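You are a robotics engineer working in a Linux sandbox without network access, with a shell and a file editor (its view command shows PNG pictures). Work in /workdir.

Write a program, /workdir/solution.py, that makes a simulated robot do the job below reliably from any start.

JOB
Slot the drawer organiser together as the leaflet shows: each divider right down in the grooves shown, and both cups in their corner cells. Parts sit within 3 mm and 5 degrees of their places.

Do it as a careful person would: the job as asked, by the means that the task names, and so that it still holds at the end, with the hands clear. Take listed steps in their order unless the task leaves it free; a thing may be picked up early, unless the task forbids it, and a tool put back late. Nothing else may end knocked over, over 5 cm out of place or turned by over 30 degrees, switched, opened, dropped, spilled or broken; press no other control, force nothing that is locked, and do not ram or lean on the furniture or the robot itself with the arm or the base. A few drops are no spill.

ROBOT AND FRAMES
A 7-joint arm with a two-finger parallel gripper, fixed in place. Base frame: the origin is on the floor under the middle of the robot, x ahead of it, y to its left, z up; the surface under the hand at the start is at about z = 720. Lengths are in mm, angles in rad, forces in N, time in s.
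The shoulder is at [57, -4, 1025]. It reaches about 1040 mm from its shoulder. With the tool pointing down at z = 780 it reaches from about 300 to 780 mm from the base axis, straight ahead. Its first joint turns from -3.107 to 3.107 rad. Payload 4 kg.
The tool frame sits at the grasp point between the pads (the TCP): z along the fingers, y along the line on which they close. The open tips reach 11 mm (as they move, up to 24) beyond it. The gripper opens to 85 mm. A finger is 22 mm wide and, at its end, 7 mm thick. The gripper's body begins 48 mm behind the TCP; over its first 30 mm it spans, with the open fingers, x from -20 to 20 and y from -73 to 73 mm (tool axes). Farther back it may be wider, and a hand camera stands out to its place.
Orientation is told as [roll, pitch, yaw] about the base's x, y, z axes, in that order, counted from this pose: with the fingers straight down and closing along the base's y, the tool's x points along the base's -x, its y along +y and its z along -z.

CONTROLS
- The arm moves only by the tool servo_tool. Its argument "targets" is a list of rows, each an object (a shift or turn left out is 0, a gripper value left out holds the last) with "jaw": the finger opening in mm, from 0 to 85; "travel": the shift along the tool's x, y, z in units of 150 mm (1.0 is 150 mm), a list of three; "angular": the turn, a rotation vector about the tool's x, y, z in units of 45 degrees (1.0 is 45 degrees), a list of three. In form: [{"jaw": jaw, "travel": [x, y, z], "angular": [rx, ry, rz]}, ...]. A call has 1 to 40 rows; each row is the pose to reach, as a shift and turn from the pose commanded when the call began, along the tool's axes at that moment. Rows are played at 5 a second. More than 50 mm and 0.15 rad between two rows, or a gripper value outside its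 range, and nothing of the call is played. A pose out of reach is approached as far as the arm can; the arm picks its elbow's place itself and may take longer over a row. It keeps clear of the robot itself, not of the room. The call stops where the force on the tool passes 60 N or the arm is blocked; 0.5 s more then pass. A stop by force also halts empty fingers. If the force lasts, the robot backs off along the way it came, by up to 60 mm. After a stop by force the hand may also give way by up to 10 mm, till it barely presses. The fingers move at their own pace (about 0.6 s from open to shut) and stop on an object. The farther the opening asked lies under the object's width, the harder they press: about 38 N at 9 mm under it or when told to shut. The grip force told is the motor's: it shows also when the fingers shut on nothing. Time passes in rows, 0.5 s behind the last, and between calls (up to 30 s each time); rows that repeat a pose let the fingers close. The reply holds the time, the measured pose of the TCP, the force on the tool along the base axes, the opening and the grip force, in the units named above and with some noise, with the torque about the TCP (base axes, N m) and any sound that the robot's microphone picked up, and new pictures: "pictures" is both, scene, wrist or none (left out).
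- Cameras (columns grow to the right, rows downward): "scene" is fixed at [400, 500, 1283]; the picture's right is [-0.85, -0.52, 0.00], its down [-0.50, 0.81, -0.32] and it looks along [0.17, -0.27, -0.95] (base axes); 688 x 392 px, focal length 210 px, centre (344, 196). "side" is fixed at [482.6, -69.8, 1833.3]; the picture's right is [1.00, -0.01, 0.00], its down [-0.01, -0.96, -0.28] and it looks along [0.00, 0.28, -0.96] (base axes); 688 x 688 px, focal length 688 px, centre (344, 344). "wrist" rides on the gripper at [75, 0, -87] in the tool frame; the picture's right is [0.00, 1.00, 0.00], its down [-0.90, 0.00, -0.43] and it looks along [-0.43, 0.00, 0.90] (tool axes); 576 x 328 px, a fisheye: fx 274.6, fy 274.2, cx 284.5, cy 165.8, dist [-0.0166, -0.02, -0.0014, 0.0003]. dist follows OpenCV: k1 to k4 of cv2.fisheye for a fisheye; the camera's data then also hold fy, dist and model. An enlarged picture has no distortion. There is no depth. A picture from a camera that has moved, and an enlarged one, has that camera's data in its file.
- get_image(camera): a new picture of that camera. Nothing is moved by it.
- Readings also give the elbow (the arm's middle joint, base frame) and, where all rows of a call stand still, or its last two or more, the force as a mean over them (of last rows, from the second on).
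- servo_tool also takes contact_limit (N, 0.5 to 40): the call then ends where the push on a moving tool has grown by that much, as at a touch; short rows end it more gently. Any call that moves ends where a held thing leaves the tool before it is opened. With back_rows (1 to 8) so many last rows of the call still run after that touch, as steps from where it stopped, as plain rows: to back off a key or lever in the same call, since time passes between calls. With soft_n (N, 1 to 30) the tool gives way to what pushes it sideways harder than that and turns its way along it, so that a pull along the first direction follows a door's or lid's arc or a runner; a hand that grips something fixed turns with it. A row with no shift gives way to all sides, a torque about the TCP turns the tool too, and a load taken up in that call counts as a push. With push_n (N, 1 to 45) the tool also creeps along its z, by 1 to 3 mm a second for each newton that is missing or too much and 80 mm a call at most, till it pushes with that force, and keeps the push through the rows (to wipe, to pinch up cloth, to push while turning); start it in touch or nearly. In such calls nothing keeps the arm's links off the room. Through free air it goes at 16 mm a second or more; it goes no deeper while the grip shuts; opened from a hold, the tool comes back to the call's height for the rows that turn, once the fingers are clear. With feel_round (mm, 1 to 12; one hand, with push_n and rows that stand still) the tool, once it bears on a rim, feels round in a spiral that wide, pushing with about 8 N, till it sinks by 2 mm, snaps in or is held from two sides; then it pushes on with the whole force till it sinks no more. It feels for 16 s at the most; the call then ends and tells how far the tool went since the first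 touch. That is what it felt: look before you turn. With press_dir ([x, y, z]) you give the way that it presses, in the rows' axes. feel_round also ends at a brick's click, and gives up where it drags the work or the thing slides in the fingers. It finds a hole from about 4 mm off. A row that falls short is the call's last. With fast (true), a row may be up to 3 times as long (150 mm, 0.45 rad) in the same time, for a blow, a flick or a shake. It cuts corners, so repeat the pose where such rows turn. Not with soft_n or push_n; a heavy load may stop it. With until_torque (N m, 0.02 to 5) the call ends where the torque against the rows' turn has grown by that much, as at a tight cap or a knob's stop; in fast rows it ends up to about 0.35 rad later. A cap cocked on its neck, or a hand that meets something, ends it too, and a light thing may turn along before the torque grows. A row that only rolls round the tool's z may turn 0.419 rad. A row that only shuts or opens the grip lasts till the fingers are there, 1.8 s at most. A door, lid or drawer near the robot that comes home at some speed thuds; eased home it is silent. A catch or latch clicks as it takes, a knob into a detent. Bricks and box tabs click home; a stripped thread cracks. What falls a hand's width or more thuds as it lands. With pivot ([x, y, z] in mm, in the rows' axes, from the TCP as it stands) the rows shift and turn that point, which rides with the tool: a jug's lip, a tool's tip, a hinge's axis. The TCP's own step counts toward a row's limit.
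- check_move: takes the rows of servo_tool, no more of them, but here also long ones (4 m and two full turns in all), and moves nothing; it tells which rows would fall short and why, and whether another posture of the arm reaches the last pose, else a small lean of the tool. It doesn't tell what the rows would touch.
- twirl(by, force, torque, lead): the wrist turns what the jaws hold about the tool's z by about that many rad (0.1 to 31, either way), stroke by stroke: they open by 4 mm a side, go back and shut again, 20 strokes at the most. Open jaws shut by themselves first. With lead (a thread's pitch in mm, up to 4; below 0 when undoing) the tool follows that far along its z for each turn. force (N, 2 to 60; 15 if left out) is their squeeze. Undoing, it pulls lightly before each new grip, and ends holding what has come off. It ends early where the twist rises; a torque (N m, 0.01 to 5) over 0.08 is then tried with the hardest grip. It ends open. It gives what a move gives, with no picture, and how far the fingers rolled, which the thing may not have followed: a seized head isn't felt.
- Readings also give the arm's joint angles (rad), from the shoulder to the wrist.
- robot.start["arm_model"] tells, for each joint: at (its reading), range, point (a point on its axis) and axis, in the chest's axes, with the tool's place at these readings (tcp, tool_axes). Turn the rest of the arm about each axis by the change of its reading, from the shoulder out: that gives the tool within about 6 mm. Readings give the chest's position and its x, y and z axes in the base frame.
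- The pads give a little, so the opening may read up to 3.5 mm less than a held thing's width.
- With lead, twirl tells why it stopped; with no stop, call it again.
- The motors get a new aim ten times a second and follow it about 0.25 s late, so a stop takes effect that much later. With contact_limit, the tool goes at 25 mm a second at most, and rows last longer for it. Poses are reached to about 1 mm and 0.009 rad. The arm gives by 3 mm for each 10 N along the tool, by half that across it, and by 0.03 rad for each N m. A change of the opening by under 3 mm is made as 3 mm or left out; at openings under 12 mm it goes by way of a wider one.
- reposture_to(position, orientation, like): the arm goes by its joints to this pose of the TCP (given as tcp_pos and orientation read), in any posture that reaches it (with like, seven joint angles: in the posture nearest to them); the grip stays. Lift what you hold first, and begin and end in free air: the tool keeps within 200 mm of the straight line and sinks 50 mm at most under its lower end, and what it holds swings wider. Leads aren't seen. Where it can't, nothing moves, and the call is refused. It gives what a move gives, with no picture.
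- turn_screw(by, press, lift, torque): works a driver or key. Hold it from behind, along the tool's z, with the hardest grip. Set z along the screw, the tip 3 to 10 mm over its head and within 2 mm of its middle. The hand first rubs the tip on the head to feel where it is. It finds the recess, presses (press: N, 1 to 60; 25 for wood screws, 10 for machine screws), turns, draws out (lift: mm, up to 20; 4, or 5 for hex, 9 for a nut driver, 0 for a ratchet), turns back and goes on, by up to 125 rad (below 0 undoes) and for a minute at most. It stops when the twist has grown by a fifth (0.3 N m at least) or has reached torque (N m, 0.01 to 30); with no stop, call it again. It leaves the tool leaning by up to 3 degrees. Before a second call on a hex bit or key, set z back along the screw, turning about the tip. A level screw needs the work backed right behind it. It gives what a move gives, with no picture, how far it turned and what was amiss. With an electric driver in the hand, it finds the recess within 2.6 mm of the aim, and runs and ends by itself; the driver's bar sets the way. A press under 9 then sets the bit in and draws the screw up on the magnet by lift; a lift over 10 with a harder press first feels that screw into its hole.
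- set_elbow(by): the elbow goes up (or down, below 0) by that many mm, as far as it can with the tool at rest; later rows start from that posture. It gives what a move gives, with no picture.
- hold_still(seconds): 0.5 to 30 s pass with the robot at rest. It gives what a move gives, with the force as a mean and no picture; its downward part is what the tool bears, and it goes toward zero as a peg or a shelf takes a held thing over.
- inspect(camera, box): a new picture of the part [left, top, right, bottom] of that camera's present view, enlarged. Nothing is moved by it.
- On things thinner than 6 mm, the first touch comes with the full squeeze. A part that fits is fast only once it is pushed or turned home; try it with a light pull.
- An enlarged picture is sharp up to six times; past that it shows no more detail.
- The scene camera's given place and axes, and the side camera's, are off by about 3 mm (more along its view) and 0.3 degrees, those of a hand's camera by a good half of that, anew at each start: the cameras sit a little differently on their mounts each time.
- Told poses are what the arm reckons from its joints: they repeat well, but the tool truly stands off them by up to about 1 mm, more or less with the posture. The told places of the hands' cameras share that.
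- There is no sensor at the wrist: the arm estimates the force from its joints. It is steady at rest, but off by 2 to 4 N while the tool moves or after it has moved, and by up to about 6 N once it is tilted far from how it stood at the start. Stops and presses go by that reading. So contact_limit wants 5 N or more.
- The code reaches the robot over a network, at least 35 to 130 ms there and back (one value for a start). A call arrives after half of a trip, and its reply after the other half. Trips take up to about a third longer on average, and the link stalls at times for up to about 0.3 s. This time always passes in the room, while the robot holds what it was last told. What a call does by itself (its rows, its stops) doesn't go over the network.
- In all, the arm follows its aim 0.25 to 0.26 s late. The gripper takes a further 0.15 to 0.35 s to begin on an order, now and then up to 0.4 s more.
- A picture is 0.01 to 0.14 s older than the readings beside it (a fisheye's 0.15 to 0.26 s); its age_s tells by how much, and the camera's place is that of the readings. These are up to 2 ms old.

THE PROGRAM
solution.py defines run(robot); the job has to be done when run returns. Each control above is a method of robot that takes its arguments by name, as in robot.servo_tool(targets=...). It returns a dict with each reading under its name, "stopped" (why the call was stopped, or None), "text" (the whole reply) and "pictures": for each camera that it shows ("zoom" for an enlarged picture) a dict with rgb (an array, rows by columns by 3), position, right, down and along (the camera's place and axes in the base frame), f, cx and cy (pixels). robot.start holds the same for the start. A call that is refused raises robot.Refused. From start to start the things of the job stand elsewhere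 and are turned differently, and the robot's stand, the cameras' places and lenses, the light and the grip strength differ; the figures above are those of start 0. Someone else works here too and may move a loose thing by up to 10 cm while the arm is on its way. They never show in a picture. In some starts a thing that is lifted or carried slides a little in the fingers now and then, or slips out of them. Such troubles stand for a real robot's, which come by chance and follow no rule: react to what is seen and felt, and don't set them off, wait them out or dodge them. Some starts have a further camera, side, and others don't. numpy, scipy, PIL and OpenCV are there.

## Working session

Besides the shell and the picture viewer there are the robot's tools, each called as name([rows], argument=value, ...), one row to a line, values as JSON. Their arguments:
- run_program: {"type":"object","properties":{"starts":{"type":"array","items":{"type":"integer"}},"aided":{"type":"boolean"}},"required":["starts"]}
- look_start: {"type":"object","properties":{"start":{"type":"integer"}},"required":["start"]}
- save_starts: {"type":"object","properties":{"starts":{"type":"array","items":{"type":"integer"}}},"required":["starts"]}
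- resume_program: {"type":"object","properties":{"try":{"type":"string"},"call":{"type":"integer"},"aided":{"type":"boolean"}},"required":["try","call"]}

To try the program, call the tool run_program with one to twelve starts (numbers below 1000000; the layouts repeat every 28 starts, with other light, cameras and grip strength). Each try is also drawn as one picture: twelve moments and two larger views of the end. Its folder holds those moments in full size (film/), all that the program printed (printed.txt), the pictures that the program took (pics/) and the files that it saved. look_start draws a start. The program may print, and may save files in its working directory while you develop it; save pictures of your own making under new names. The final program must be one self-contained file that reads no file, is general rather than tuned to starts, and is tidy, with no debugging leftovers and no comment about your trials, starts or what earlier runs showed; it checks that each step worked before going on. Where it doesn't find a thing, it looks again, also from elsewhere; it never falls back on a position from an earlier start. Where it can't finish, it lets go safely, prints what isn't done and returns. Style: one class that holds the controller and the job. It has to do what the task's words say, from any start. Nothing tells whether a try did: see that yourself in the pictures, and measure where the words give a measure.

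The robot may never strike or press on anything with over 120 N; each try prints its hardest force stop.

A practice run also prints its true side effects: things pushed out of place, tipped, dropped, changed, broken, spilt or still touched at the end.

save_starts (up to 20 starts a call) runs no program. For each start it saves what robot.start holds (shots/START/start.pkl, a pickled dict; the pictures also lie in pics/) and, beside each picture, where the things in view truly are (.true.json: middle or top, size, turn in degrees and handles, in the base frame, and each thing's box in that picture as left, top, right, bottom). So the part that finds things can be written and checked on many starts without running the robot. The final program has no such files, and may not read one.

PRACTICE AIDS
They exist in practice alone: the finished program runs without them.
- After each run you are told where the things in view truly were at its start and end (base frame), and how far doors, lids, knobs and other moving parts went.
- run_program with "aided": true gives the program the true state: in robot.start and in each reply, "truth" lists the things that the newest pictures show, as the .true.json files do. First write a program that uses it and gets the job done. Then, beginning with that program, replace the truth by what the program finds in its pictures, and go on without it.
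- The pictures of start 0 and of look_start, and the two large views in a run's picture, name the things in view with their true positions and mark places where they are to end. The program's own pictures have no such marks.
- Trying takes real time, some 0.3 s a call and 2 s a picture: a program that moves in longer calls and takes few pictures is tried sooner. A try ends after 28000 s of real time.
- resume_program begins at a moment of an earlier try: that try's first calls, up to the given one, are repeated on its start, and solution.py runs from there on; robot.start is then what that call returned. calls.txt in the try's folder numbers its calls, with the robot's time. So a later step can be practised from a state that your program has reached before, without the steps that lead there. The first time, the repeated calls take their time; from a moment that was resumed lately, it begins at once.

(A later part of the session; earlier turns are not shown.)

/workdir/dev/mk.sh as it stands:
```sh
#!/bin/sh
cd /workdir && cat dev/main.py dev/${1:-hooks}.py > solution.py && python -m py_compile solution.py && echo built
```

```bash
cd /workdir; sed -n 480,930p dev/main.py
```

```text
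            grids = [pixels[:, None] + zoom * (shift * along[:, None] + steps[:, None] * across[:, None]) for shift in shifts]
            return np.mean([cv2.remap(image, grid.astype(np.float32), None, cv2.INTER_CUBIC) for grid in grids], axis=0)

        profile = scan(view.sharp, (-0.8, 0.8))
        if zoom > 2:                         # rounded edges are shaded; the hue changes right at the outline
            profile = np.dstack([profile, 300 * scan(view.tint, (-2, -1, 0, 1, 2))[..., 0]])
        push = np.einsum('ni,nij->nj', across, slopes)
        own = push @ to_camera[:3, :3]
        change = profile[:, 4:] - profile[:, :-4]
        rise = norm(change, axis=2)
        if thing.kind in ('tray', 'cup'):    # a rim is brighter than what lies beside it
            normal = (edges.n1 + edges.n2)[chosen]
            outwards = (own * normal)[:, :2].sum(1) * (normal[:, 2] > 0)
            rise[change.sum(2) * outwards[:, None] > 0] = 0
        before, rise, after, steps = rise[:, :-2], rise[:, 1:-1], rise[:, 2:], steps[3:-3]
        merit = np.where((rise > before) & (rise >= after), rise, 0) * np.exp(-(steps / reach) ** 2)
        best = np.arange(len(chosen)), merit.argmax(1)
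        offset = steps[best[1]] + (before - after)[best] / (8 * (before + after - 2 * rise)[best] - 1e-6)
        weight = np.clip((rise[best] - 4) / 16, 0, 1) * (merit[best] > 0) * np.clip(length * 2.5, 0, 1)
        return (np.clip(offset, -reach - 1, reach + 1), weight,
                np.c_[own, np.cross(edges.point[chosen], own)], -np.c_[push, np.cross(points, push)])

    def fit(self, views, free, anchors=(), view_sigma=None, mount_sigma=None, reaches=(4, 2.5, 1.5, 1.5)):
        """Moves the free things (thing, sigmas) till their edges lie on those in the views.

        With view_sigma each camera pose gives too, and with mount_sigma the camera's place on the hand.
        Each thing gets a quality: the share of its edges in sight that were met."""
        things = [thing for thing, _ in free] + list(anchors)
        movers = things[:len(free)] + list(views)
        sigmas = [sigma for _, sigma in free] + [view_sigma] * len(views) + [mount_sigma]
        stiffness = np.concatenate([np.full(6, 1e14) if s is None else np.array(s, float) ** -2 for s in sigmas])
        starts = [mover.T for mover in movers]
        state = np.zeros(len(stiffness))
        sight = [(v, t, self.in_sight(view, thing)) for v, view in enumerate(views) for t, thing in enumerate(things)]
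        sight = [entry for entry in sight if len(entry[2])]
        for thing in things:
            thing.quality, thing.seen = 0.0, 0
        if not sight:
            return
        for reach in reaches:
            rows = []
            for v, t, chosen in sight:
                offset, weight, by_thing, by_camera = self.match(views[v], things[t], chosen, reach)
                slopes = np.zeros((len(chosen), len(sigmas), 6))
                slopes[:, len(free) + v] = slopes[:, -1] = by_camera
                if t < len(free):
                    slopes[:, t] = by_thing
                rows.append((offset, weight, slopes.reshape(len(chosen), -1), np.full(len(chosen), t)))
            offset, weight, slopes, owner = (np.concatenate(column) for column in zip(*rows))
            trust = weight = weight * (1.5 / reach) ** 2
            for _ in range(5):
                weighted = slopes.T * trust
                step = np.linalg.solve(weighted @ slopes + np.diag(stiffness), weighted @ offset - stiffness * state)
                miss = offset - slopes @ step
                trust = weight / (1 + (miss / (0.3 * reach)) ** 2)
            state += step
            changes = self.poses(state.reshape(-1, 6))
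            for i, mover in enumerate(movers):
                mover.T = starts[i] @ (changes[i] if i < len(free) else changes[-1] @ changes[i])
        self.mount_error = self.mount_error @ changes[-1]
        for t, thing in enumerate(things):
            mine = owner == t
            thing.seen = int(mine.sum())
            met = ((np.abs(miss) < 0.7) & (weight > 0.1))[mine]
            ways = self.models[thing.kind].edges.way[np.concatenate([np.zeros(0, int)] + [c for _, i, c in sight if i == t])]
            lengthwise = ways[:, 0] != 0
            thing.quality = (met.sum() + 4 * met[~lengthwise].sum()) / max(len(met) + 4 * (~lengthwise).sum(), 1)

    def likeness(self, kind, candidates, layers):
        """How well each candidate pose's outline lies on edges, and its body on the right colour."""
        model = self.models[kind]
        outline = model.outline
        edge = edges_seen = body = body_seen = 0
        for view, field, colour in layers:
            to_camera = inv(view.T) @ candidates
            points = self.carry(to_camera, outline.point)
            pixels = self.image_of(view.lens, points)
            x, y = np.moveaxis(self.image_of(view.lens, self.carry(to_camera, outline.point + outline.way)) - pixels, -1, 0)
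            ray = inv(to_camera)[:, None, :3, 3] - outline.point
            shown = (((ray * outline.n1).sum(2) > 0) | ((ray * outline.n2).sum(2) > 0)) * self.sample(view.usable, pixels)
            found = self.sample(field, pixels)
            edge += (shown * ((y * y - x * x) * found[..., 0] - 2 * x * y * found[..., 1]) / (x * x + y * y + 0.01)).sum(1)
            edges_seen += shown.sum(1)
            pixels = self.image_of(view.lens, self.carry(to_camera, model.core))
            shown = self.sample(view.usable, pixels)
            body += (shown * self.sample(colour, pixels)).sum(1)
            body_seen += shown.sum(1)
        return edge / (edges_seen + 0.15 * len(outline.point)) + 0.5 * body / (body_seen + 3)

    def climb(self, kind, seeds, views, spread, colours, keep):
        """Random hill climbing from the best seeds, coarse to fine.  Gives poses, best first."""
        for blur, scale, count in ((3, 1, keep), (2, 0.6, keep // 2), (1.2, 0.3, keep // 4), (0.6, 0.12, keep // 8)):
            layers = [(view, cv2.GaussianBlur(view.field, (0, 0), blur) * (1 + 0.4 * blur), colour)
                      for view, colour in zip(views, colours)]
            scores = np.concatenate([self.likeness(kind, seeds[i:i + 2000], layers) for i in range(0, len(seeds), 2000)])
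            order = np.argsort(-scores)[:max(count, 1)]
            seeds, scores = seeds[order], scores[order]
            tries = max(24, 300 // len(seeds))
            for _ in range(4):
                twists = self.random.normal(size=(len(seeds) * tries, 6)) * spread * scale
                twists *= self.random.uniform(size=twists.shape) < 0.6
                twists[::tries] = 0
                trials = np.repeat(seeds, tries, axis=0) @ self.poses(twists)
                scores = self.likeness(kind, trials, layers).reshape(-1, tries)
                seeds = trials[scores.argmax(1) + tries * np.arange(len(seeds))]
                scores = scores.max(1)
        return seeds[np.argsort(-scores)]

    # ------------------------------------------------------------------ finding the tray

    def spot_tray(self, views):
        """The likeliest pose of the tray anywhere before the robot, its y pointing away from the robot."""
        seeds = self.poses(self.random.uniform([150, -700, self.RIM, 0, 0, 0], [850, 700, self.RIM, 0, 0, np.pi], (25000, 6)))
        colours = [self.colour(view, 'tray') for view in views]
        T = self.climb('tray', seeds, views, np.array([14, 14, 3, 0, 0, 0.07]), colours, keep=160)[0]
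        return T if T[:2, 1] @ T[:2, 3] > 0 else T @ self.pose(rz=np.pi)

    def over(self, x, y, height, turn):
        """The tool pointing down over a place in the tray's frame; at turn 0 the camera is on its -x side."""
        return self.tray.T @ self.pose(x, y, height, rz=turn) @ self.DOWN

    def viewpoint(self, x, y, height, turn):
        """The same, swung about that place towards the robot till it is in reach."""
        T, place = self.over(x, y, height, turn), self.pose(*self.over(x, y, 0, 0)[:3, 3])
        swing = place @ self.pose(rz=self.bearing(place)) @ self.pose(ry=-0.03) @ self.pose(rz=-self.bearing(place)) @ inv(place)
        for _ in range(30):
            if self.stretch(T) < self.ARM_LENGTH - 20:
                break
            T = swing @ T
        return T

    def find_tray(self):
        likely = self.bearing(self.spot_tray([self.make_view(self.robot.start['pictures']['scene']), self.look()]))
        self.unwind(likely)
        for bearing in (likely, 0.5, 0, 1, -0.5, -1):
            self.move(self.pose(rz=bearing) @ self.pose(560, 0, 1080, rz=np.pi) @ self.DOWN @ self.pose(ry=0.25), jaw=85)
            view = self.look()
            self.tray = Record(kind='tray', T=self.spot_tray([view]))
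            self.fit([view], [(self.tray, (9, 9, 9, 1e-5, 1e-5, 0.05))])
            if self.tray.quality > 0.4:
                return
        raise RuntimeError('the tray was not found')

    def survey(self):
        """Views from several sides fix the tray and the camera's place on the hand, and show the parts."""
        views = []
        for x, y, height, turn in ((0, 50, 250, -QUARTER), (230, 60, 160, -QUARTER), (130, 0, 160, np.pi),
                                   (-130, 0, 160, np.pi), (-230, 60, 160, -QUARTER)):
            self.move(self.viewpoint(x, y, height, turn), jaw=85)
            views.append(self.look())
        self.calibrate(views)
        self.board = Record(kind='board', T=self.tray.T @ self.pose(z=self.BOARD_TOP))
        self.balance(views)
        self.find_parts(views)

    def calibrate(self, views):
        """Fits the tray and the camera's mount; the uneven grooves tell which way round the tray is."""
        guess, fits = self.pose(z=self.RIM - self.tray.T[2, 3]) @ self.tray.T, []
        for turn in (0, np.pi):
            for shift in ((0, 0), (3, 0), (-3, 0), (0, 3), (0, -3)):
                self.tray.T, self.mount_error = guess @ self.pose(*shift, rz=turn), np.eye(4)
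                for view in views:
                    view.T = view.told
                self.fit(views, [(self.tray, (9, 9, 0.3, 1e-5, 1e-5, 0.05))], view_sigma=self.VIEW_SIGMA,
                         mount_sigma=(2, 2, 2, 0.004, 0.004, 0.004), reaches=(6, 4, 2.5, 1.5, 1.5))
                fits.append((self.tray.quality, self.tray.T, self.mount_error, [view.T for view in views]))
        self.tray.quality, self.tray.T, self.mount_error, cameras = max(fits, key=lambda fit: fit[0])
        for view, T in zip(views, cameras):
            view.T = T
        if self.tray.quality < 0.5:
            raise RuntimeError('the tray does not look as expected')

    def balance(self, views):
        """Reads the camera's colour cast off the bare board."""
        bare = self.carry(self.tray.T, np.array([(side * x, y, self.BOARD_TOP) for side in (-1, 1)
                                                 for x in range(260, 380, 10) for y in (-125, -115, -5, 5, 115)]))
        tints = []
        for view in views:
            pixels = self.project(view, bare)
            tints += list(self.sample(view.tint, pixels)[self.sample(view.usable, pixels) > 0])
        self.cast = np.median(tints, axis=0) - self.BOARD_TINT

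    # ------------------------------------------------------------------ finding the parts

    def colour_share(self, part, views):
        shares = []
        for view in views:
            pixels = self.project(view, self.carry(part.T, self.models[part.kind].core))
            shares += list(self.sample(self.colour(view, part.kind), pixels)[self.sample(view.usable, pixels) > 0])
        return sum(shares) / (len(shares) + 1)

    def refine(self, part, views, sigma, shifts=(0,)):
        """Fits the part from some places along its length, a long one both ways round.  True if it is there."""
        start, fits = part.T, []
        for shift in shifts:
            for turn in (0, np.pi)[:1 + (part.kind == 'long')]:
                part.T = start @ self.pose(shift, rz=turn)
                self.fit(views, [(part, sigma)])
                fits.append((part.quality, part.T))
            if max(quality for quality, _ in fits) > 0.8:
                break
        part.quality, part.T = max(fits, key=lambda fit: fit[0])
        enough = 0.6 if part.kind == 'cup' and part is not self.held else 0.47
        if part.quality > enough and part.seen > 20 and self.colour_share(part, views) > 0.5:
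            return True
        part.T = start
        return False

    def guesses(self, kind, views, colours, middle, fallen):
        """Random poses of a part, on or near some level top, where the views show its colour round that place."""
        count, levels = (30000, (self.BENCH, self.BOARD_TOP, self.FLOOR, -20, 0)) if fallen else (6000, (self.BENCH, self.BOARD_TOP))
        twists, tilts = np.zeros((2, 10 * count, 6))
        twists[:, :2] = middle + self.random.uniform(-100, 100, (len(twists), 2))
        twists[:, 5] = self.random.uniform(-np.pi, np.pi, len(twists))
        spread = (0.5, min(25 / self.SIZE[kind][0], 0.5)) if fallen else (0.15 * (kind == 'cup'),) * 2
        tilts[:, 3:5] = self.random.normal(size=(len(tilts), 2)) * spread * (self.random.uniform(size=(len(tilts), 2)) < 0.6)
        lies = np.array([turn for _, turn, _ in self.lies(kind)[:None if fallen else 1]])
        middles = self.poses(twists) @ self.poses(tilts) @ self.random.choice(lies, len(twists))
        middles[:, 2, 3] = self.random.choice(levels, len(twists)) + np.abs(middles[:, 2, :3]) @ self.SIZE[kind] / 2
        middles = self.tray.T @ middles
        votes = seen = 0
        for view, colour in zip(views, colours):
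            pixels = self.project(view, self.carry(middles, np.outer((-0.25, 0, 0.25), (self.SIZE[kind][0], 0, 0))))
            shown = self.sample(view.usable, pixels).astype(int)
            filled = cv2.dilate(colour, np.ones((31, 31) if kind == 'cup' else (5, 5), np.uint8))
            votes, seen = votes + (shown * self.sample(filled, pixels)).sum(1), seen + shown.sum(1)
        return self.centred(kind, middles[votes > 0.6 * seen][:count])

    def seek_in(self, kind, views, colours, middle, fallen):
        """The best fit of a part within 100 mm of that place in the tray's frame, or None."""
        seeds = self.guesses(kind, views, colours, middle, fallen)
        if len(seeds) < 100:
            return None
        swing = min(8 / self.SIZE[kind][0], 0.15)
        if fallen or kind == 'cup':
            spread, sigma = (6, 5, 5, 0.12, swing, swing), (3, 3, 3, 0.1, 0.1, 0.1)
        else:
            spread, sigma = (8, 4, 2, 0, 0, swing), (5, 3, 2, 0.01, 0.01, 0.05)
        flips = [turn for rank, turn, _ in self.lies(kind) if fallen and rank > (kind != 'cup')]
        found, tried = [], []
        for T in self.climb(kind, seeds, views, np.array(spread), colours, keep=240 if fallen else 64):
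            middle = self.middle(Record(kind=kind, T=T))
            if any(norm(middle[:3, 3] - other) < 3 for other in tried):
                continue
            tried.append(middle[:3, 3])
            for flip in [np.eye(4)] + flips:
                part = Record(kind=kind, T=self.centred(kind, middle @ flip), step=None)
                if self.refine(part, views, sigma, (0, -4, 4)) and self.at_rest(part):
                    part.quality *= min(part.seen / len(self.models[kind].edges.point), 1) if fallen else 1
                    found.append(part)
        return max(found, key=lambda part: part.quality, default=None)

    def without_known(self, view):
        """A copy of the view in which the edges of the things known so far are masked."""
        known = np.zeros_like(view.usable)
        for thing in [self.tray] + self.parts:
            points = self.models[thing.kind].edges.point[self.in_sight(view, thing)]
            columns, rows = np.rint(self.project(view, self.carry(thing.T, points))).astype(int).T
            known[rows, columns] = 1
        known = cv2.dilate(known, np.ones((3, 3), np.uint8))
        field = view.field * (1 - cv2.dilate(known, np.ones((3, 3), np.uint8)))[..., None]
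        return Record(**{**vars(view), 'field': field, 'usable': view.usable * (1 - known)})

    def seek(self, kind, views, near, fallen=False):
        """The likeliest part of that kind that is not known yet, sought outwards from a place in the tray's frame."""
        colours = [self.colour(view, kind) * np.where(self.cover(view, self.parts, 2), 0.7 * fallen, 1) for view in views]
        views = [self.without_known(view) for view in views]
        tiles = sorted(product(range(-450, 451, 180), (-170, 0, 170)), key=lambda tile: norm(np.subtract(tile, near)))
        found = []
        for middle in [near] + tiles[:6 if fallen else None]:
            found += filter(None, [self.seek_in(kind, views, colours, middle, fallen)])
            if found and (found[-1].quality > 0.78 or not fallen):
                break
        return max(found, key=lambda part: part.quality, default=None)

    def find_parts(self, views):
        empty = []
        for kind, x, y, turn in self.HOLDERS:
            part = Record(kind=kind, T=self.tray.T @ self.pose(x, y, self.BOARD_TOP + 40, rz=turn), step=None)
            if self.refine(part, views, (3, 2, 0.5, 0.005, 0.005, 0.02)):
                self.parts.append(part)
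            else:
                empty.append((kind, (x, y)))
        for kind, near in empty + [('cup', (-370, 60)), ('cup', (370, 60))]:
            self.parts += filter(None, [self.seek(kind, views, near)])

    def follow_tray(self, view):
        """Seeks the tray round its old place; if it has been shifted, its parts have gone along."""
        seeds = self.tray.T @ self.poses(self.random.uniform(-1, 1, (8000, 6)) * [110, 110, 0, 0, 0, 0.4])
        T = self.climb('tray', seeds, [view], np.array([8, 8, 0, 0, 0, 0.04]), [self.colour(view, 'tray')], keep=80)[0]
        before, self.tray.T = self.tray.T, T
        self.fit([view], [(self.tray, (5, 5, 0.01, 1e-5, 1e-5, 0.03))])
        if self.tray.quality < 0.6:
            self.tray.T = before
        for part in self.parts:
            if part.step:
                part.T = self.tray.T @ inv(before) @ part.T

    def observe(self):
        """A new view, brought onto the tray where it shows enough of it."""
        view = self.look()
        expected = view.T
        if self.held:
            self.held.T = view.tool @ self.hold
        self.fit([view], [], [self.tray], view_sigma=(0.5, 0.5, 0.5, 0.001, 0.001, 0.001))
        if self.tray.quality < 0.45 or self.tray.seen < 120:
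            view.T = expected
            if self.tray.seen > 300:
                self.follow_tray(view)
        self.drift = view.T @ inv(expected)
        self.aim = self.tool = view.tool
        return view

    def look_round(self, place, height):
        """Views from three sides of a place in the tray's frame."""
        views = []
        for turn in (0, -QUARTER, np.pi):
            self.travel(self.viewpoint(*np.clip(place, (-430, -170), (380, 110)), height, turn), jaw=85)
            views.append(self.observe())
        return views

    def search(self, step):
        """Looks again for the step's part, first where one went missing, then all over the kit."""
        kind = step[0]
        places = [self.missed] * (self.missed is not None) + [(x, y) for x in (0, -280, 280) for y in (70, -90)]
        self.missed = None
        for place in places:
            part = self.seek(kind, self.look_round(place, 190), place, fallen=True)
            if part:
                place = self.place_of(part)
                views = self.look_round(place, 150 if kind == 'long' else 110)
                part = self.seek(kind, views, place, fallen=True)
            if part and part.quality > 0.6:
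                self.parts.append(part)
                if norm(part.T[:3, 3] - self.seat(step)[:3, 3]) < 5:
                    self.at_home(part, step, views)
                return
        if not self.loose(kind):
            raise RuntimeError(f'no {kind} was found')

    def place_of(self, part):
        return (inv(self.tray.T) @ self.middle(part))[:2, 3]

    def loose(self, kind):
        return [part for part in self.parts if part.kind == kind and not part.step]

    def forget(self, part):
        self.missed = self.place_of(part)
        self.parts = [other for other in self.parts if other is not part]

    # ------------------------------------------------------------------ planning

    def seat(self, step):
        """The pose of a step's part when it is home, shifted as its loose neighbours stand."""
        def planned(kind, x, y, turn):
            return self.tray.T @ self.pose(x, y, self.FLOOR + self.SIZE[kind][2], rz=turn)

        T, shifts = planned(*step), []
        block = np.array([self.block(step[0])])
        for thing in [self.tray] + [part for part in self.parts if part.step]:
            points = self.models[thing.kind].edges.point
            ideal = self.carry(planned(*thing.step) if thing is not self.tray else thing.T, points)
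            touching = self.inside(block, self.carry(inv(T), ideal), 2.5)
            if touching.any():
                shifts.append((self.carry(thing.T, points) - ideal)[touching].mean(0))
        return self.pose(*np.clip(np.mean(shifts, axis=0)[:2], -0.6, 0.6)) @ T

    def turns(self, kind):
        """The turns about the vertical that leave a part as it was."""
        return {'long': (0,), 'cup': (0, QUARTER, np.pi, -QUARTER)}.get(kind, (0, np.pi))

    def clearance(self, T, gap, but):
        """How near the hand comes to the bench, the board, the tray or any other part."""
        boxes = self.hand_boxes(gap)
        corners = self.carry(T, self.corners(boxes))
        room = corners[:, 2].min() - self.RIM - self.BENCH
        for thing in self.things(but):
            if room > 0:
                model = self.models[thing.kind]
                points = self.carry(inv(T) @ thing.T, model.edges.point)
                room = min(room, self.distance(boxes, points[norm(points, axis=1) < 220]),
                           self.distance(model.boxes, self.carry(inv(thing.T), corners)))
        return room

    def effort(self, T):
        """How awkward the pose is for the arm, counting the way up from it and the unseen room behind the board."""
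        stretch = max(self.stretch(T), self.stretch(self.raised(T, 50)))
        bearing, wrist = self.bearing(T), self.wrist_angle(T)
        lean = complex(*T[:2, 2]) * np.exp(-1j * bearing)       # outwards and sideways
        if stretch > self.ARM_LENGTH or abs(wrist) + max(abs(lean.imag) - 0.3, 0) > 2.75 or T[2, 2] > -0.25:
            return np.inf
        x, y, _ = self.carry(inv(self.tray.T) @ T, np.array([[0, 0, -120]]))[0]
        return (0.2 * wrist ** 2 + (max(stretch - 690, 400 - stretch, 0) / 30) ** 2 + 8 * max(lean.real - 0.4, 0)
                + 6 * (1 + T[2, 2]) + max(x - 430, y - 135, 0) / 8)

    def entering(self, kind, hold, seat, depth, along=0.0, across=0.0, rise=0.0):
        """The tool's pose that puts a part's camera end so deep under the rim, its other end higher by rise."""
        length, _, height = self.SIZE[kind]
        if kind == 'cup' and abs(hold[0, 0]) < 0.5:
            hold, seat = hold @ self.pose(rz=QUARTER), seat @ self.pose(rz=QUARTER)
        end = np.sign(hold[0, 0])
        corner = self.pose(end * length / 2, 0, -height)
        return (seat @ self.pose(end * along, across, -self.FLOOR - depth) @ corner
                @ self.pose(ry=end * np.arcsin(rise / length)) @ inv(corner) @ inv(hold))

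    def placing(self, step, hold):
        """The effort of putting a part that is held so into its seat, and the seat, turned to suit the arm."""
        kind, seat, choices = step[0], self.seat(step), []
        for turn in self.turns(kind):
            T = seat @ self.pose(rz=turn)
            slanted = self.entering(kind, hold, T, 10, rise=self.ENTRY[kind][0])
            choices.append((max(self.effort(T @ inv(hold)), self.effort(slanted)), T))
        return min(choices, key=lambda choice: choice[0])

    def can_seat(self, step):
        """True if the part is held in a way that lets the arm bring it to its seat, and leaves the hand room there."""
        if self.held.kind != 'cup':
            return self.grasp.turns_left == 0
        effort, seat = self.placing(step, self.hold)
        return effort < np.inf and self.clearance(seat @ inv(self.hold), self.gap, self.held) > 1

    def top_grasps(self, part, skewed):
        """Grips on a part from its top.  Each tells how often the part has still to be set down and taken anew."""
        kind, width = part.kind, self.SIZE[part.kind][1]
        shifts = {'long': (0, -25, 25, -50, 50), 'cross': (12, 0), 'short': (0, -10, 10), 'cup': (0,)}[kind]
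        leans = np.radians(np.arange(-72, 73, 4) if kind == 'cup' else np.arange(-28, 29, 4))
        skews = [(0, 0)]
        if skewed and kind == 'cup':
            skews = product((0, -0.15, 0.15), (0, -0.17, 0.17, -0.34, 0.34))
        elif skewed:
            skews = product((-0.08, 0.08, -0.15, 0.15), (0,))
        for (roll, yaw), turn, shift, lean in product(skews, self.turns('cup' if kind == 'cup' else 'short'), shifts, leans):
            steep = kind == 'cup' and abs(lean) > 0.22
            for depth in ((21, 18, 15, 11) if kind != 'cup' else (30,) if steep else (11,)):
                T = (self.pose(z=11 * abs(np.sin(lean)) - depth, rz=turn + yaw) @ self.DOWN @ self.pose(shift, ry=lean)
                     @ self.pose(rx=roll) @ self.pose(z=-self.tip_length(width)))
                cost = 6 * (abs(lean) + abs(roll)) + 3 * abs(yaw) + abs(shift - shifts[0]) / 25
                cost += 3 * steep if kind == 'cup' else (21 - depth) / 2.5
                yield Record(T=T, cost=cost + self.effort(part.T @ T), turns_left=int(steep), middle=np.zeros(3),
                             width=width, opening=width + (30 if kind == 'cup' else 13), room=4)

    def rescue_grasps(self, part):
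        """Grips on a fallen part, closing along any of its axes.  They cost less if it can then be stood up."""
        kind, block = part.kind, np.array([self.block(part.kind)])
        centre = block[0].mean(1)
        dip = 7 if kind == 'cross' else -0.8     # stood on the long dividers, it has the fingertips between them
        for axis, side, lean in product(range(3), (-1, 1), np.radians(np.arange(0, 360, 5))):
            across, near = np.eye(3)[axis], np.eye(3)[axis - 1]
            T = np.eye(4)
            T[:3, :3] = np.c_[np.cross(side * across, near), side * across, near] @ self.pose(ry=lean)[:3, :3]
            if (part.T @ T)[2, 2] > -0.5:
```

```bash
cd /workdir; sed -n 930,1363p dev/main.py
```

```text
            if (part.T @ T)[2, 2] > -0.5:
                continue
            middle, width, play = self.SPAN[kind] if axis == 0 else (centre[axis], self.SIZE[kind][axis], 8)
            tip, hand = self.tip_length(width), self.corners(self.hand_boxes(width))
            pad = self.carry(T, np.array(list(product(range(-10, 11, 2), [0], tip - np.arange(1, 30, 2)))))
            leading = self.carry(T, np.array([[-11 * np.sign((part.T @ T)[2, 0]), 0, tip]]))[0]
            grid = [np.linspace(max(low + 1, -50), min(high - 1, 50), 9) for low, high in block[0]]
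            grid[axis] = [middle]
            for point in np.array(list(product(*grid))):
                T = T.copy()
                T[:3, 3] = point - leading
                patch = (pad + T[:3, 3])[self.inside(block, pad + T[:3, 3])]
                ranks = [rank for rank, turn, height in self.lies(kind) if turn[2, :3] @ T[:3, 2] < -0.55
                         and ((self.carry(T, hand) - centre) @ turn[2, :3]).min() > -height - dip] if len(patch) > 3 else []
                if ranks:
                    cost = 6 + 10 * min(ranks) + 25 / len(patch) + norm(np.cross(patch.mean(0) - centre, across)) / 12
                    yield Record(T=T, cost=cost + self.effort(part.T @ T), turns_left=1 + min(ranks),
                                 middle=middle * across, width=width, opening=width + play, room=2.5)

    def plan_grasp(self, part, step):
        """The grip that best suits the arm and the room, with the tool's pose in the part's frame, or None."""
        if part.kind == 'short' and part.T[2, 2] < 0:
            part.T = self.centred('short', self.middle(part) @ self.pose(rx=np.pi))
        best = Record(cost=np.inf)
        for grasps in (self.top_grasps(part, False), self.top_grasps(part, True), self.rescue_grasps(part)):
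            for grasp in sorted(grasps, key=lambda grasp: grasp.cost):
                if grasp.cost >= best.cost:
                    break
                room = self.clearance(part.T @ grasp.T, grasp.width, part)
                if room > 0.5:
                    room = min(room, self.clearance(part.T @ grasp.T, grasp.opening, None))
                if room > 0.5:
                    grasp.cost += max(grasp.room - room, 0) ** 2 / 2
                    grasp.cost += 0 if grasp.turns_left else self.placing(step, inv(grasp.T))[0]
                    best = min(best, grasp, key=lambda grasp: grasp.cost)
            if best.cost < 14:
                break
        return best if best.cost < np.inf else None

    def stable(self, part, T):
        """True if the part would stand firmly at T, with some room round it."""
        if len(self.contacts(part, self.raised(T, 10), 8)):
            return False
        breadth = min(size for size, up in zip(self.SIZE[part.kind], T[2]) if abs(up) < 0.5)
        core = self.carry(self.middle(Record(kind=part.kind, T=T)), 0.2 * self.corners(np.outer(self.SIZE[part.kind], (-1, 1))))
        return self.footing(part, T, 1, core) > 0.22 * breadth

    def plan_rest(self, step):
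        """A pose to lay the held part down in, as near upright as the hold allows, from which a better grip is had."""
        part, choices, fallback = self.held, [], []
        for rank, turn, height in self.lies(part.kind):
            for x, y, yaw in self.random.uniform(-1, 1, (4000, 3)) * (380, 132, np.pi):
                on_tray = abs(x) < 180 and abs(y) < 100
                T = self.centred(part.kind, self.pose(x, y, height + (0 if on_tray else self.BOARD_TOP), rz=yaw) @ turn)
                if (self.carry(T, self.corners(self.block(part.kind)))[:, :2] < (420, 150)).all():
                    T = self.tray.T @ T
                    cost = self.effort(T @ inv(self.hold)) + self.stretch(self.pose(*T[:3, 3]) @ self.DOWN) / 100
                    choices += [(20 * rank + 3 * on_tray + cost, rank, T)] * bool(cost < np.inf)
        for _, rank, T in sorted(choices, key=lambda choice: choice[0]):
            tool = T @ inv(self.hold)
            if (self.clearance(tool, self.grasp.width, part) > 0.5 and self.clearance(tool, self.grasp.opening, part) > 1.5
                    and self.stable(part, T)):
                part.T = T
                grasp = self.plan_grasp(part, step)
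                if grasp and grasp.turns_left <= rank:
                    return T
                fallback.append((grasp.cost if grasp else np.inf, T))
                if len(fallback) > 15:
                    break
        if not fallback:
            raise RuntimeError(f'there is no place to set the {part.kind} down')
        return min(fallback, key=lambda choice: choice[0])[1]

    # ------------------------------------------------------------------ handling

    def holding(self):
        """True while the fingers stand apart by the held part's thickness; else the part counts as lost."""
        if self.held and not -4 < self.gap - self.grasp.width < (14 if self.held.kind == 'cup' else 2.5):
            self.held.T = self.tool @ self.hold
            self.forget(self.held)
            self.held = None
        return self.held is not None

    def shut_on(self, part, T):
        """Grips the part that stands at T, which as a rule turns it flat against the pads.  True if it is held."""
        width = self.grasp.width
        self.grip(max(width - 10, 0))
        self.held, self.hold = part, inv(self.drift @ self.tool) @ T
        if self.gap < width + 2.5:
            normal = self.hold[:3, np.abs(self.hold[1, :3]).argmax()]
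            turn = np.cross(normal * np.sign(normal[1]), [0, 1, 0])
            self.hold = self.pose(0, 0, 0, *(turn / np.sinc(np.arcsin(norm(turn)) / np.pi))) @ self.hold
        self.hold[1, 3] = -self.hold[1, :3] @ self.grasp.middle
        if not self.holding():
            self.grip(self.grasp.opening)
        return self.holding()

    def lift(self):
        self.move(self.raised(self.tool, 18), step=6)

    def hover(self, part, grasp):
        """The pose from which the fingers come down along the faces that they are to grip."""
        normal = part.T[:3, np.abs(grasp.T[:3, 1]).argmax()]
        up = np.array([0, 0, 1]) - normal[2] * normal
        return self.told(self.pose(*up / norm(up) * (50 if part.kind == 'cup' else 42)) @ part.T @ grasp.T)

    def on_tray(self, part):
        return self.inside(np.array([[(-180, 180), (-104, 104), (-40, 99)]]),
                           self.carry(inv(self.tray.T) @ part.T, self.models[part.kind].edges.point)).any()

    def pick(self, step):
        """Takes a part for the step: one that lies on the tray, else the handiest.  Makes room where none can be had."""
        loose, seat = self.loose(step[0]), self.seat(step)
        loose = [part for part in loose if self.on_tray(part)] or loose
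        plans = [(part, self.plan_grasp(part, step)) for part in loose]
        plans = [(part, grasp) for part, grasp in plans if grasp]
        if plans:
            self.take(step, *min(plans, key=lambda plan: (
                plan[1].turns_left, norm(plan[0].T[:3, 3] - seat[:3, 3]) + 1000 * plan[1].T[2, 2])))
        elif self.drag(loose[0], step) or self.take_out_neighbour(loose[0]):
            self.forget(loose[0])
        else:
            raise RuntimeError(f'there is no way to grip a {step[0]}')

    def take(self, step, part, grasp):
        """Grips and lifts the part, after a close look at it."""
        kind = part.kind
        upright = np.abs(part.T[2, :3]) ** 2
        sigma = (3, 3, 2, 0.05, 0.05, 0.1) if kind == 'cup' else np.r_[2 - 1.7 * upright, 0.003 + 0.027 * upright]
        for _ in range(3):
            goal = self.hover(part, grasp)
            if not self.travel(goal, jaw=grasp.opening):
                return
            if not self.refine(part, [self.observe()], sigma, (0, -4, 4)):
                return self.forget(part)
            grasp = self.plan_grasp(part, step)
            if not grasp:
                return
            change = self.twist(inv(goal) @ self.hover(part, grasp))
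            if norm(change[:3]) < 12 and norm(change[3:]) < 0.2:
                break
        self.grasp, top = grasp, self.hover(part, grasp)
        if self.travel(top, jaw=grasp.opening) and self.feel(self.told(part.T @ grasp.T), 10):
            self.shut_on(part, part.T)
            self.first_hold = self.hold
            self.lift()
        else:
            self.move(top, step=15)

    def touching(self, point, turn):
        """The pose that puts the shut fingertips down on the point, leaning as far as the arm's reach needs it."""
        x, y, z = self.carry(inv(self.tray.T), point[None])[0]
        T = self.viewpoint(x, y, z + self.tip_length(0), turn)
        T[:3, 3] = point - self.tip_length(0) * T[:3, 2]
        return T

    def drag(self, part, step):
        """Presses the shut fingertips on a part and draws it to where it can be gripped.  False if there is no such place."""
        start, middle = part.T, self.middle(part)
        top = middle[:3, 3] + [0, 0, (np.divide(self.SIZE[part.kind], 2 * np.abs(middle[2, :3]) + 1e-9)).min()]
        choices = []
        for length, angle in product((12, 25, 40, 60), np.arange(8) * np.pi / 4):
            shift = (self.tray.T @ self.pose(rz=angle))[:3, 0] * length
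            if any(len(self.contacts(part, self.pose(*shift * share + [0, 0, 1.5]) @ start, -1)) for share in (0.3, 0.6, 1.1)):
                continue
            part.T = self.pose(*shift) @ start
            grasp = self.plan_grasp(part, step)
            for turn in np.arange(4) * QUARTER if grasp else ():
                T = self.touching(top, turn)
                if min(self.clearance(T, 0, part), self.clearance(self.pose(*shift) @ T, 0, part)) > 2:
                    choices.append((grasp.cost + self.effort(T) + abs(length - 25) / 25, T, shift))
        cost, T, shift = min(choices, key=lambda choice: choice[0], default=(np.inf, None, None))
        part.T = start
        if cost < np.inf and self.travel(self.told(self.raised(T, 15)), jaw=0) and not self.feel(self.told(self.raised(T, -8)), 8):
            self.play(self.line(self.aim, self.pose(*shift) @ self.aim, 4), push_n=10)
            part.T = self.pose(*shift) @ start
            self.lift()
        return cost < np.inf

    def take_out_neighbour(self, part):
        """Lifts out the nearest placed part that nothing locks in, and sets it down.  False if there is none."""
        middle = self.middle(part)[None, :3, 3]
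        for other in sorted(self.parts, key=lambda other: self.distance(self.models[other.kind].boxes, self.carry(inv(other.T), middle))):
            grasp = self.on_tray(part) and other.step and other.kind != 'long' and self.plan_grasp(other, other.step)
            if grasp:
                step = other.step
                self.take(step, other, grasp)
                if self.holding():
                    other.step = None
                    self.set_down(step)
                return True
        return False

    def top_end(self, view, part):
        """How far the part's top, going out from the fingers, ends from where it should: at its first sharp step."""
        end, shifts = np.sign(self.hold[0, 0]), np.arange(-17, 15, 0.1)
        strip = np.stack(np.meshgrid(end * (self.SIZE[part.kind][0] / 2 + shifts), np.linspace(-1.5, 1.5, 31), 0), axis=-1)
        pixels = self.project(view, self.carry(part.T, strip[:, :, 0])).astype(np.float32)
        profile = np.log(cv2.remap(view.sharp, pixels, None, cv2.INTER_LINEAR, borderMode=cv2.BORDER_REPLICATE).mean(0) + 10)
        step = norm(gaussian_filter1d(profile, 1.5, 0, order=1) - gaussian_filter1d(profile, 6, 0, order=1), axis=1)
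        first = np.argmax(np.r_[step[:-1] > 0.028, True])
        return end * shifts[first + step[first:first + 10].argmax()]

    def fit_held(self, view):
        """Fits the held divider's top in an enlarged picture, and gives its shift along its length.

        The top tells height and pitch poorly, so these stay: a change in them shows as a shift or a poor fit."""
        part, close = self.held, self.look([179, 0, 389, 210])
        close.T = view.T
        part.T = start = self.drift @ view.tool @ self.hold
        fits = []
        for shift in range(-14, 15, 2) if part.kind == 'long' else [self.top_end(close, part)]:
            part.T = start @ self.pose(shift)
            self.fit([close], [(part, (1, 0.7, 1e-3, 1e-5, 1e-5, 0.003))], reaches=(3, 2, 1.5, 1.5))
            fits.append((part.quality, part.T))
        part.quality, part.T = max(fits, key=lambda fit: fit[0])
        return (inv(start) @ part.T)[0, 3]

    def sight_held(self):
        """Measures how the part sits in the fingers and how the loose dividers stand.  False if it has slid."""
        view, part = self.observe(), self.held
        tool = self.drift @ view.tool
        part.T = tool @ self.hold
        self.fit([view], [(other, (0.2, 0.2, 0.02, 1e-4, 1e-4, 0.001)) for other in self.parts if other.step])
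        if part.kind == 'cup':
            steady = self.refine(part, [view], (3, 3, 3, 0.05, 0.05, 0.04), (0, -4, 4))
        else:
            steady = abs(self.fit_held(view)) < 1.7 and part.quality > 0.52
        if steady:
            self.hold = inv(tool) @ part.T
        return steady

    def regrip(self, step):
        """Stands the divider on the tray's rim, lets it settle between loose fingers and grips it as at first."""
        kind, x, y, _ = step
        part, self.hold = self.held, self.first_hold
        wall = (0, np.sign(y) * 100) if kind == 'long' else (np.sign(x) * 176, 0)
        place = self.placing(step, self.hold)[1]
        place[:3, 3] = (self.tray.T @ self.pose(*wall, 40))[:3, 3]
        if not (self.travel(self.told(self.raised(place, 45) @ inv(self.hold))) and self.holding()):
            return
        self.observe()
        self.move(self.told(self.raised(place, 40) @ inv(self.hold)), step=10)
        if self.feel(self.told(self.raised(place, -12) @ inv(self.hold)), 8) or not self.holding():
            return
        for _ in range(3):
            self.grip(self.SIZE[kind][1] + 4)
            self.move(self.told(place @ inv(self.first_hold)), step=6)
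            if not self.shut_on(part, place):
                break
            shift = self.fit_held(self.observe())
            self.hold, place = self.hold @ self.pose(shift), place @ self.pose(shift)
            if abs(shift) < 2.5:
                break
        self.lift()

    def slanted(self, *place):
        return self.told(self.entering(self.held.kind, self.hold, *place))

    def heights(self, part, seat):
        """How far the part's lower corners stand above their places."""
        corners = self.corners(self.block(part.kind))
        return (self.carry(part.T, corners) - self.carry(seat, corners))[corners[:, 2] < 0, 2]

    def insert(self, step):
        """Lowers one end into its groove, then the other, pushes the part home and lets go.  False if it caught."""
        rise, sway = self.ENTRY[step[0]]
        depth = -28
        for _ in range(5):
            goal = self.slanted(self.placing(step, self.hold)[1], depth, -1, 0, rise)
            if not (self.travel(goal) and self.holding() and self.sight_held()):
                return False
            seat = self.placing(step, self.hold)[1]
            change = self.twist(inv(self.tool) @ self.slanted(seat, depth, -1, 0, rise))
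            if depth == -5 and norm(change[:3]) < 2 and norm(change[3:]) < 0.03:
                break
            depth = -5
        else:
            return False
        course = np.concatenate([np.linspace((-3, -1, rise), (5, -1, rise), 18),      # depth, along, rise
                                 np.linspace((5, -0.5, rise), (5, 1.3, 8), 6),
                                 np.linspace((5, 1.3, 7.5), (5, 1.3, 0), 18)])
        path = [self.slanted(seat, depth, along, across, rise) for (depth, along, rise), across
                in zip(course, sway * np.resize([0, 1, 1, 0, -1, -1], len(course)))]
        path += [self.slanted(seat, depth, 0.3) for depth in (6, 8, 10)]
        if self.play(path, contact_limit=25) and self.tool[2, 3] < path[-1][2, 3] + 5 and self.push_home(seat):
            self.held.T = self.drift @ self.tool @ self.hold
            self.let_go(self.gap + 11)
            return True
        if self.holding():
            self.move(self.raised(self.tool, self.RIM + 10 - self.lowest(self.tool)), step=6)
        return False

    def push_home(self, seat):
        """Pushes the held part down to the floor, rocking it a little where it catches on the way."""
        for _ in range(3):
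            self.feel(self.slanted(seat, -self.FLOOR + 4), 12)
            if not self.holding():
                return False
            left = self.heights(Record(kind=self.held.kind, T=self.drift @ self.tool @ self.hold), seat).mean()
            if left < 4.5:
                return True
            depth = -self.FLOOR - left + 1
            self.play([self.slanted(seat, depth, along, across) for along, across in
                       ((1.2, 0), (-1.2, 0), (0, 1.2), (0, -1.2), (0, 0)) for _ in range(2)], contact_limit=25)
        return False

    def let_go(self, jaw, back=0):
        """Opens the fingers, draws them back along themselves and lifts them clear."""
        self.held = None
        self.grip(jaw)
        clear = self.tool @ self.pose(z=-back)
        self.move(clear, self.raised(clear, max(self.RIM + 25 - self.lowest(clear), 30)), step=12)

    def set_down(self, step):
        """Lays the held part on a free spot, to take it anew."""
        part, T = self.held, self.plan_rest(step)
        if not (self.travel(self.told(self.raised(T, 30) @ inv(self.hold))) and self.holding()):
            return
        if part.kind == 'cup':
            self.sight_held()
        else:
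            self.observe()
        self.move(self.told(self.raised(T, 16) @ inv(self.hold)), step=10)
        self.feel(self.told(self.raised(T, -4) @ inv(self.hold)), 8)
        if self.holding():
            part.T = T
            self.let_go(self.grasp.opening, 14)

    def at_home(self, part, step, views):
        """True if the views show the part right down in its seat; it then counts as placed."""
        before, seat = part.T, self.seat(step)
        part.T = seat
        self.fit(views, [(part, (0.7, 0.5, 2, 0.005, 0.02, 0.005))])
        if part.quality > 0.5 and self.colour_share(part, views) > 0.6 and np.abs(self.heights(part, seat)).max() < 3:
            part.step = step
            return True
        part.T = before
        return False

    def check(self, part, step):
        """Looks whether a part that was let go is home, if need be from several sides."""
        _, x, y, _ = step
        views = []
        for dx, dy in ((-45 * (part.kind != 'long'), 0), (45, 0), (-90, 30)):
            self.travel(self.viewpoint(x + dx, y / 2 + dy, 100, -QUARTER), jaw=85)
            views.append(self.observe())
            if self.at_home(part, step, views[-1:]) or self.at_home(part, step, views):
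                return
        if not self.refine(part, views, (2, 2, 6, 0.03, 0.1, 0.02)):
            self.forget(part)

    def press(self, step):
        """Presses the shut fingertips on the step's seat near both ends.  Gives the heights felt, from the right one."""
        kind, heights = step[0], []
        for end in (-1, 1):
            reach = {'long': 140, 'cross': 66, 'short': 12, 'cup': 24.5}[kind]
            point = (self.seat(step) @ self.pose(end * reach))[:3, 3]
            T = min((self.touching(point, turn) for turn in np.arange(4) * QUARTER), key=self.effort)
            self.travel(self.told(self.raised(T, 30)), jaw=0)
            self.feel(self.told(self.raised(T, -10)), 20)
            heights.append((self.drift @ self.tool)[2, 3] - T[2, 3] - 11 * abs(T[2, 0]))
            self.lift()
        return np.array(heights)

    # ------------------------------------------------------------------ the job

    def done(self, step):
        return any(part.step == step for part in self.parts)

    def carry_out(self, step):
        for attempt in range(30):
            part = self.held
            if not self.holding():
                if self.missed is None and self.loose(step[0]):
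                    self.pick(step)
                else:
                    self.search(step)
            elif part.kind != step[0] or not self.can_seat(step):
                self.set_down(step)
            elif self.insert(step):
                self.check(part, step)
            elif self.holding() and part.kind != 'cup':
                self.regrip(step)
            elif self.holding() and attempt % 2 == 0:
                self.set_down(step)
            if self.done(step):
                return
        raise RuntimeError(f'a {step[0]} would not go into its place')

    def review(self):
        """Looks over the placed parts, presses on any that does not look home, and gives up those that are not."""
        views = []
        for x in (-110, 0, 130):
            self.travel(self.viewpoint(x, 0, 130, -QUARTER), jaw=85)
            views.append(self.observe())
        for part in [part for part in self.parts if part.step]:
            if not self.at_home(part, part.step, views) and not -6 < self.press(part.step).max() < 3:
                step, part.step = part.step, None
                if part.kind == 'long':
                    raise RuntimeError('a long divider is no longer right down')
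                self.check(part, step)

    def withdraw(self):
        """Puts down what is still held and lifts the hand clear."""
        if self.holding():
            try:
                self.set_down(next(step for step in self.PLAN if step[0] == self.held.kind))
            except RuntimeError:
                self.feel(self.raised(self.tool, self.RIM + self.BENCH - self.lowest(self.tool)), 8)
        if self.holding():
            self.let_go(self.grasp.opening)
        self.move(self.raised(self.tool, max(self.RIM + 130 - self.lowest(self.tool), 0)))

    def work(self):
        try:
            self.find_tray()
            self.survey()
            for _ in range(3):
                for step in self.PLAN:
                    if not self.done(step):
                        self.carry_out(step)
                self.review()
                if all(map(self.done, self.PLAN)):
                    break
        except (RuntimeError, self.robot.Refused) as trouble:
            print(f'Stopped: {trouble}.')
        self.withdraw()
        for kind, x, y, _ in [step for step in self.PLAN if not self.done(step)]:
            print(f'Not done: the {kind} part at {x:.0f}, {y:.0f} mm in the tray.')


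def run(robot):
    Organiser(robot).work()
```

```bash
cd /workdir; cp dev/main.py dev/main_v5.py; sh dev/mk.sh; tail -3 solution.py; ls runs | tail -12
```

```text
built
    try: o.work()
    except Exception: say(*traceback.format_exc().strip().split('\n')[-1:]); log(traceback.format_exc())
    say('placed', sum(bool(p.step) for p in o.parts), 'views', o.n, 'real', round(time.time() - t))
017_start158
017_start159
017_start160
017_start161
018_start162
018_start163
018_start164
018_start165
018_start166
018_start167
019_start168
020_start168
```

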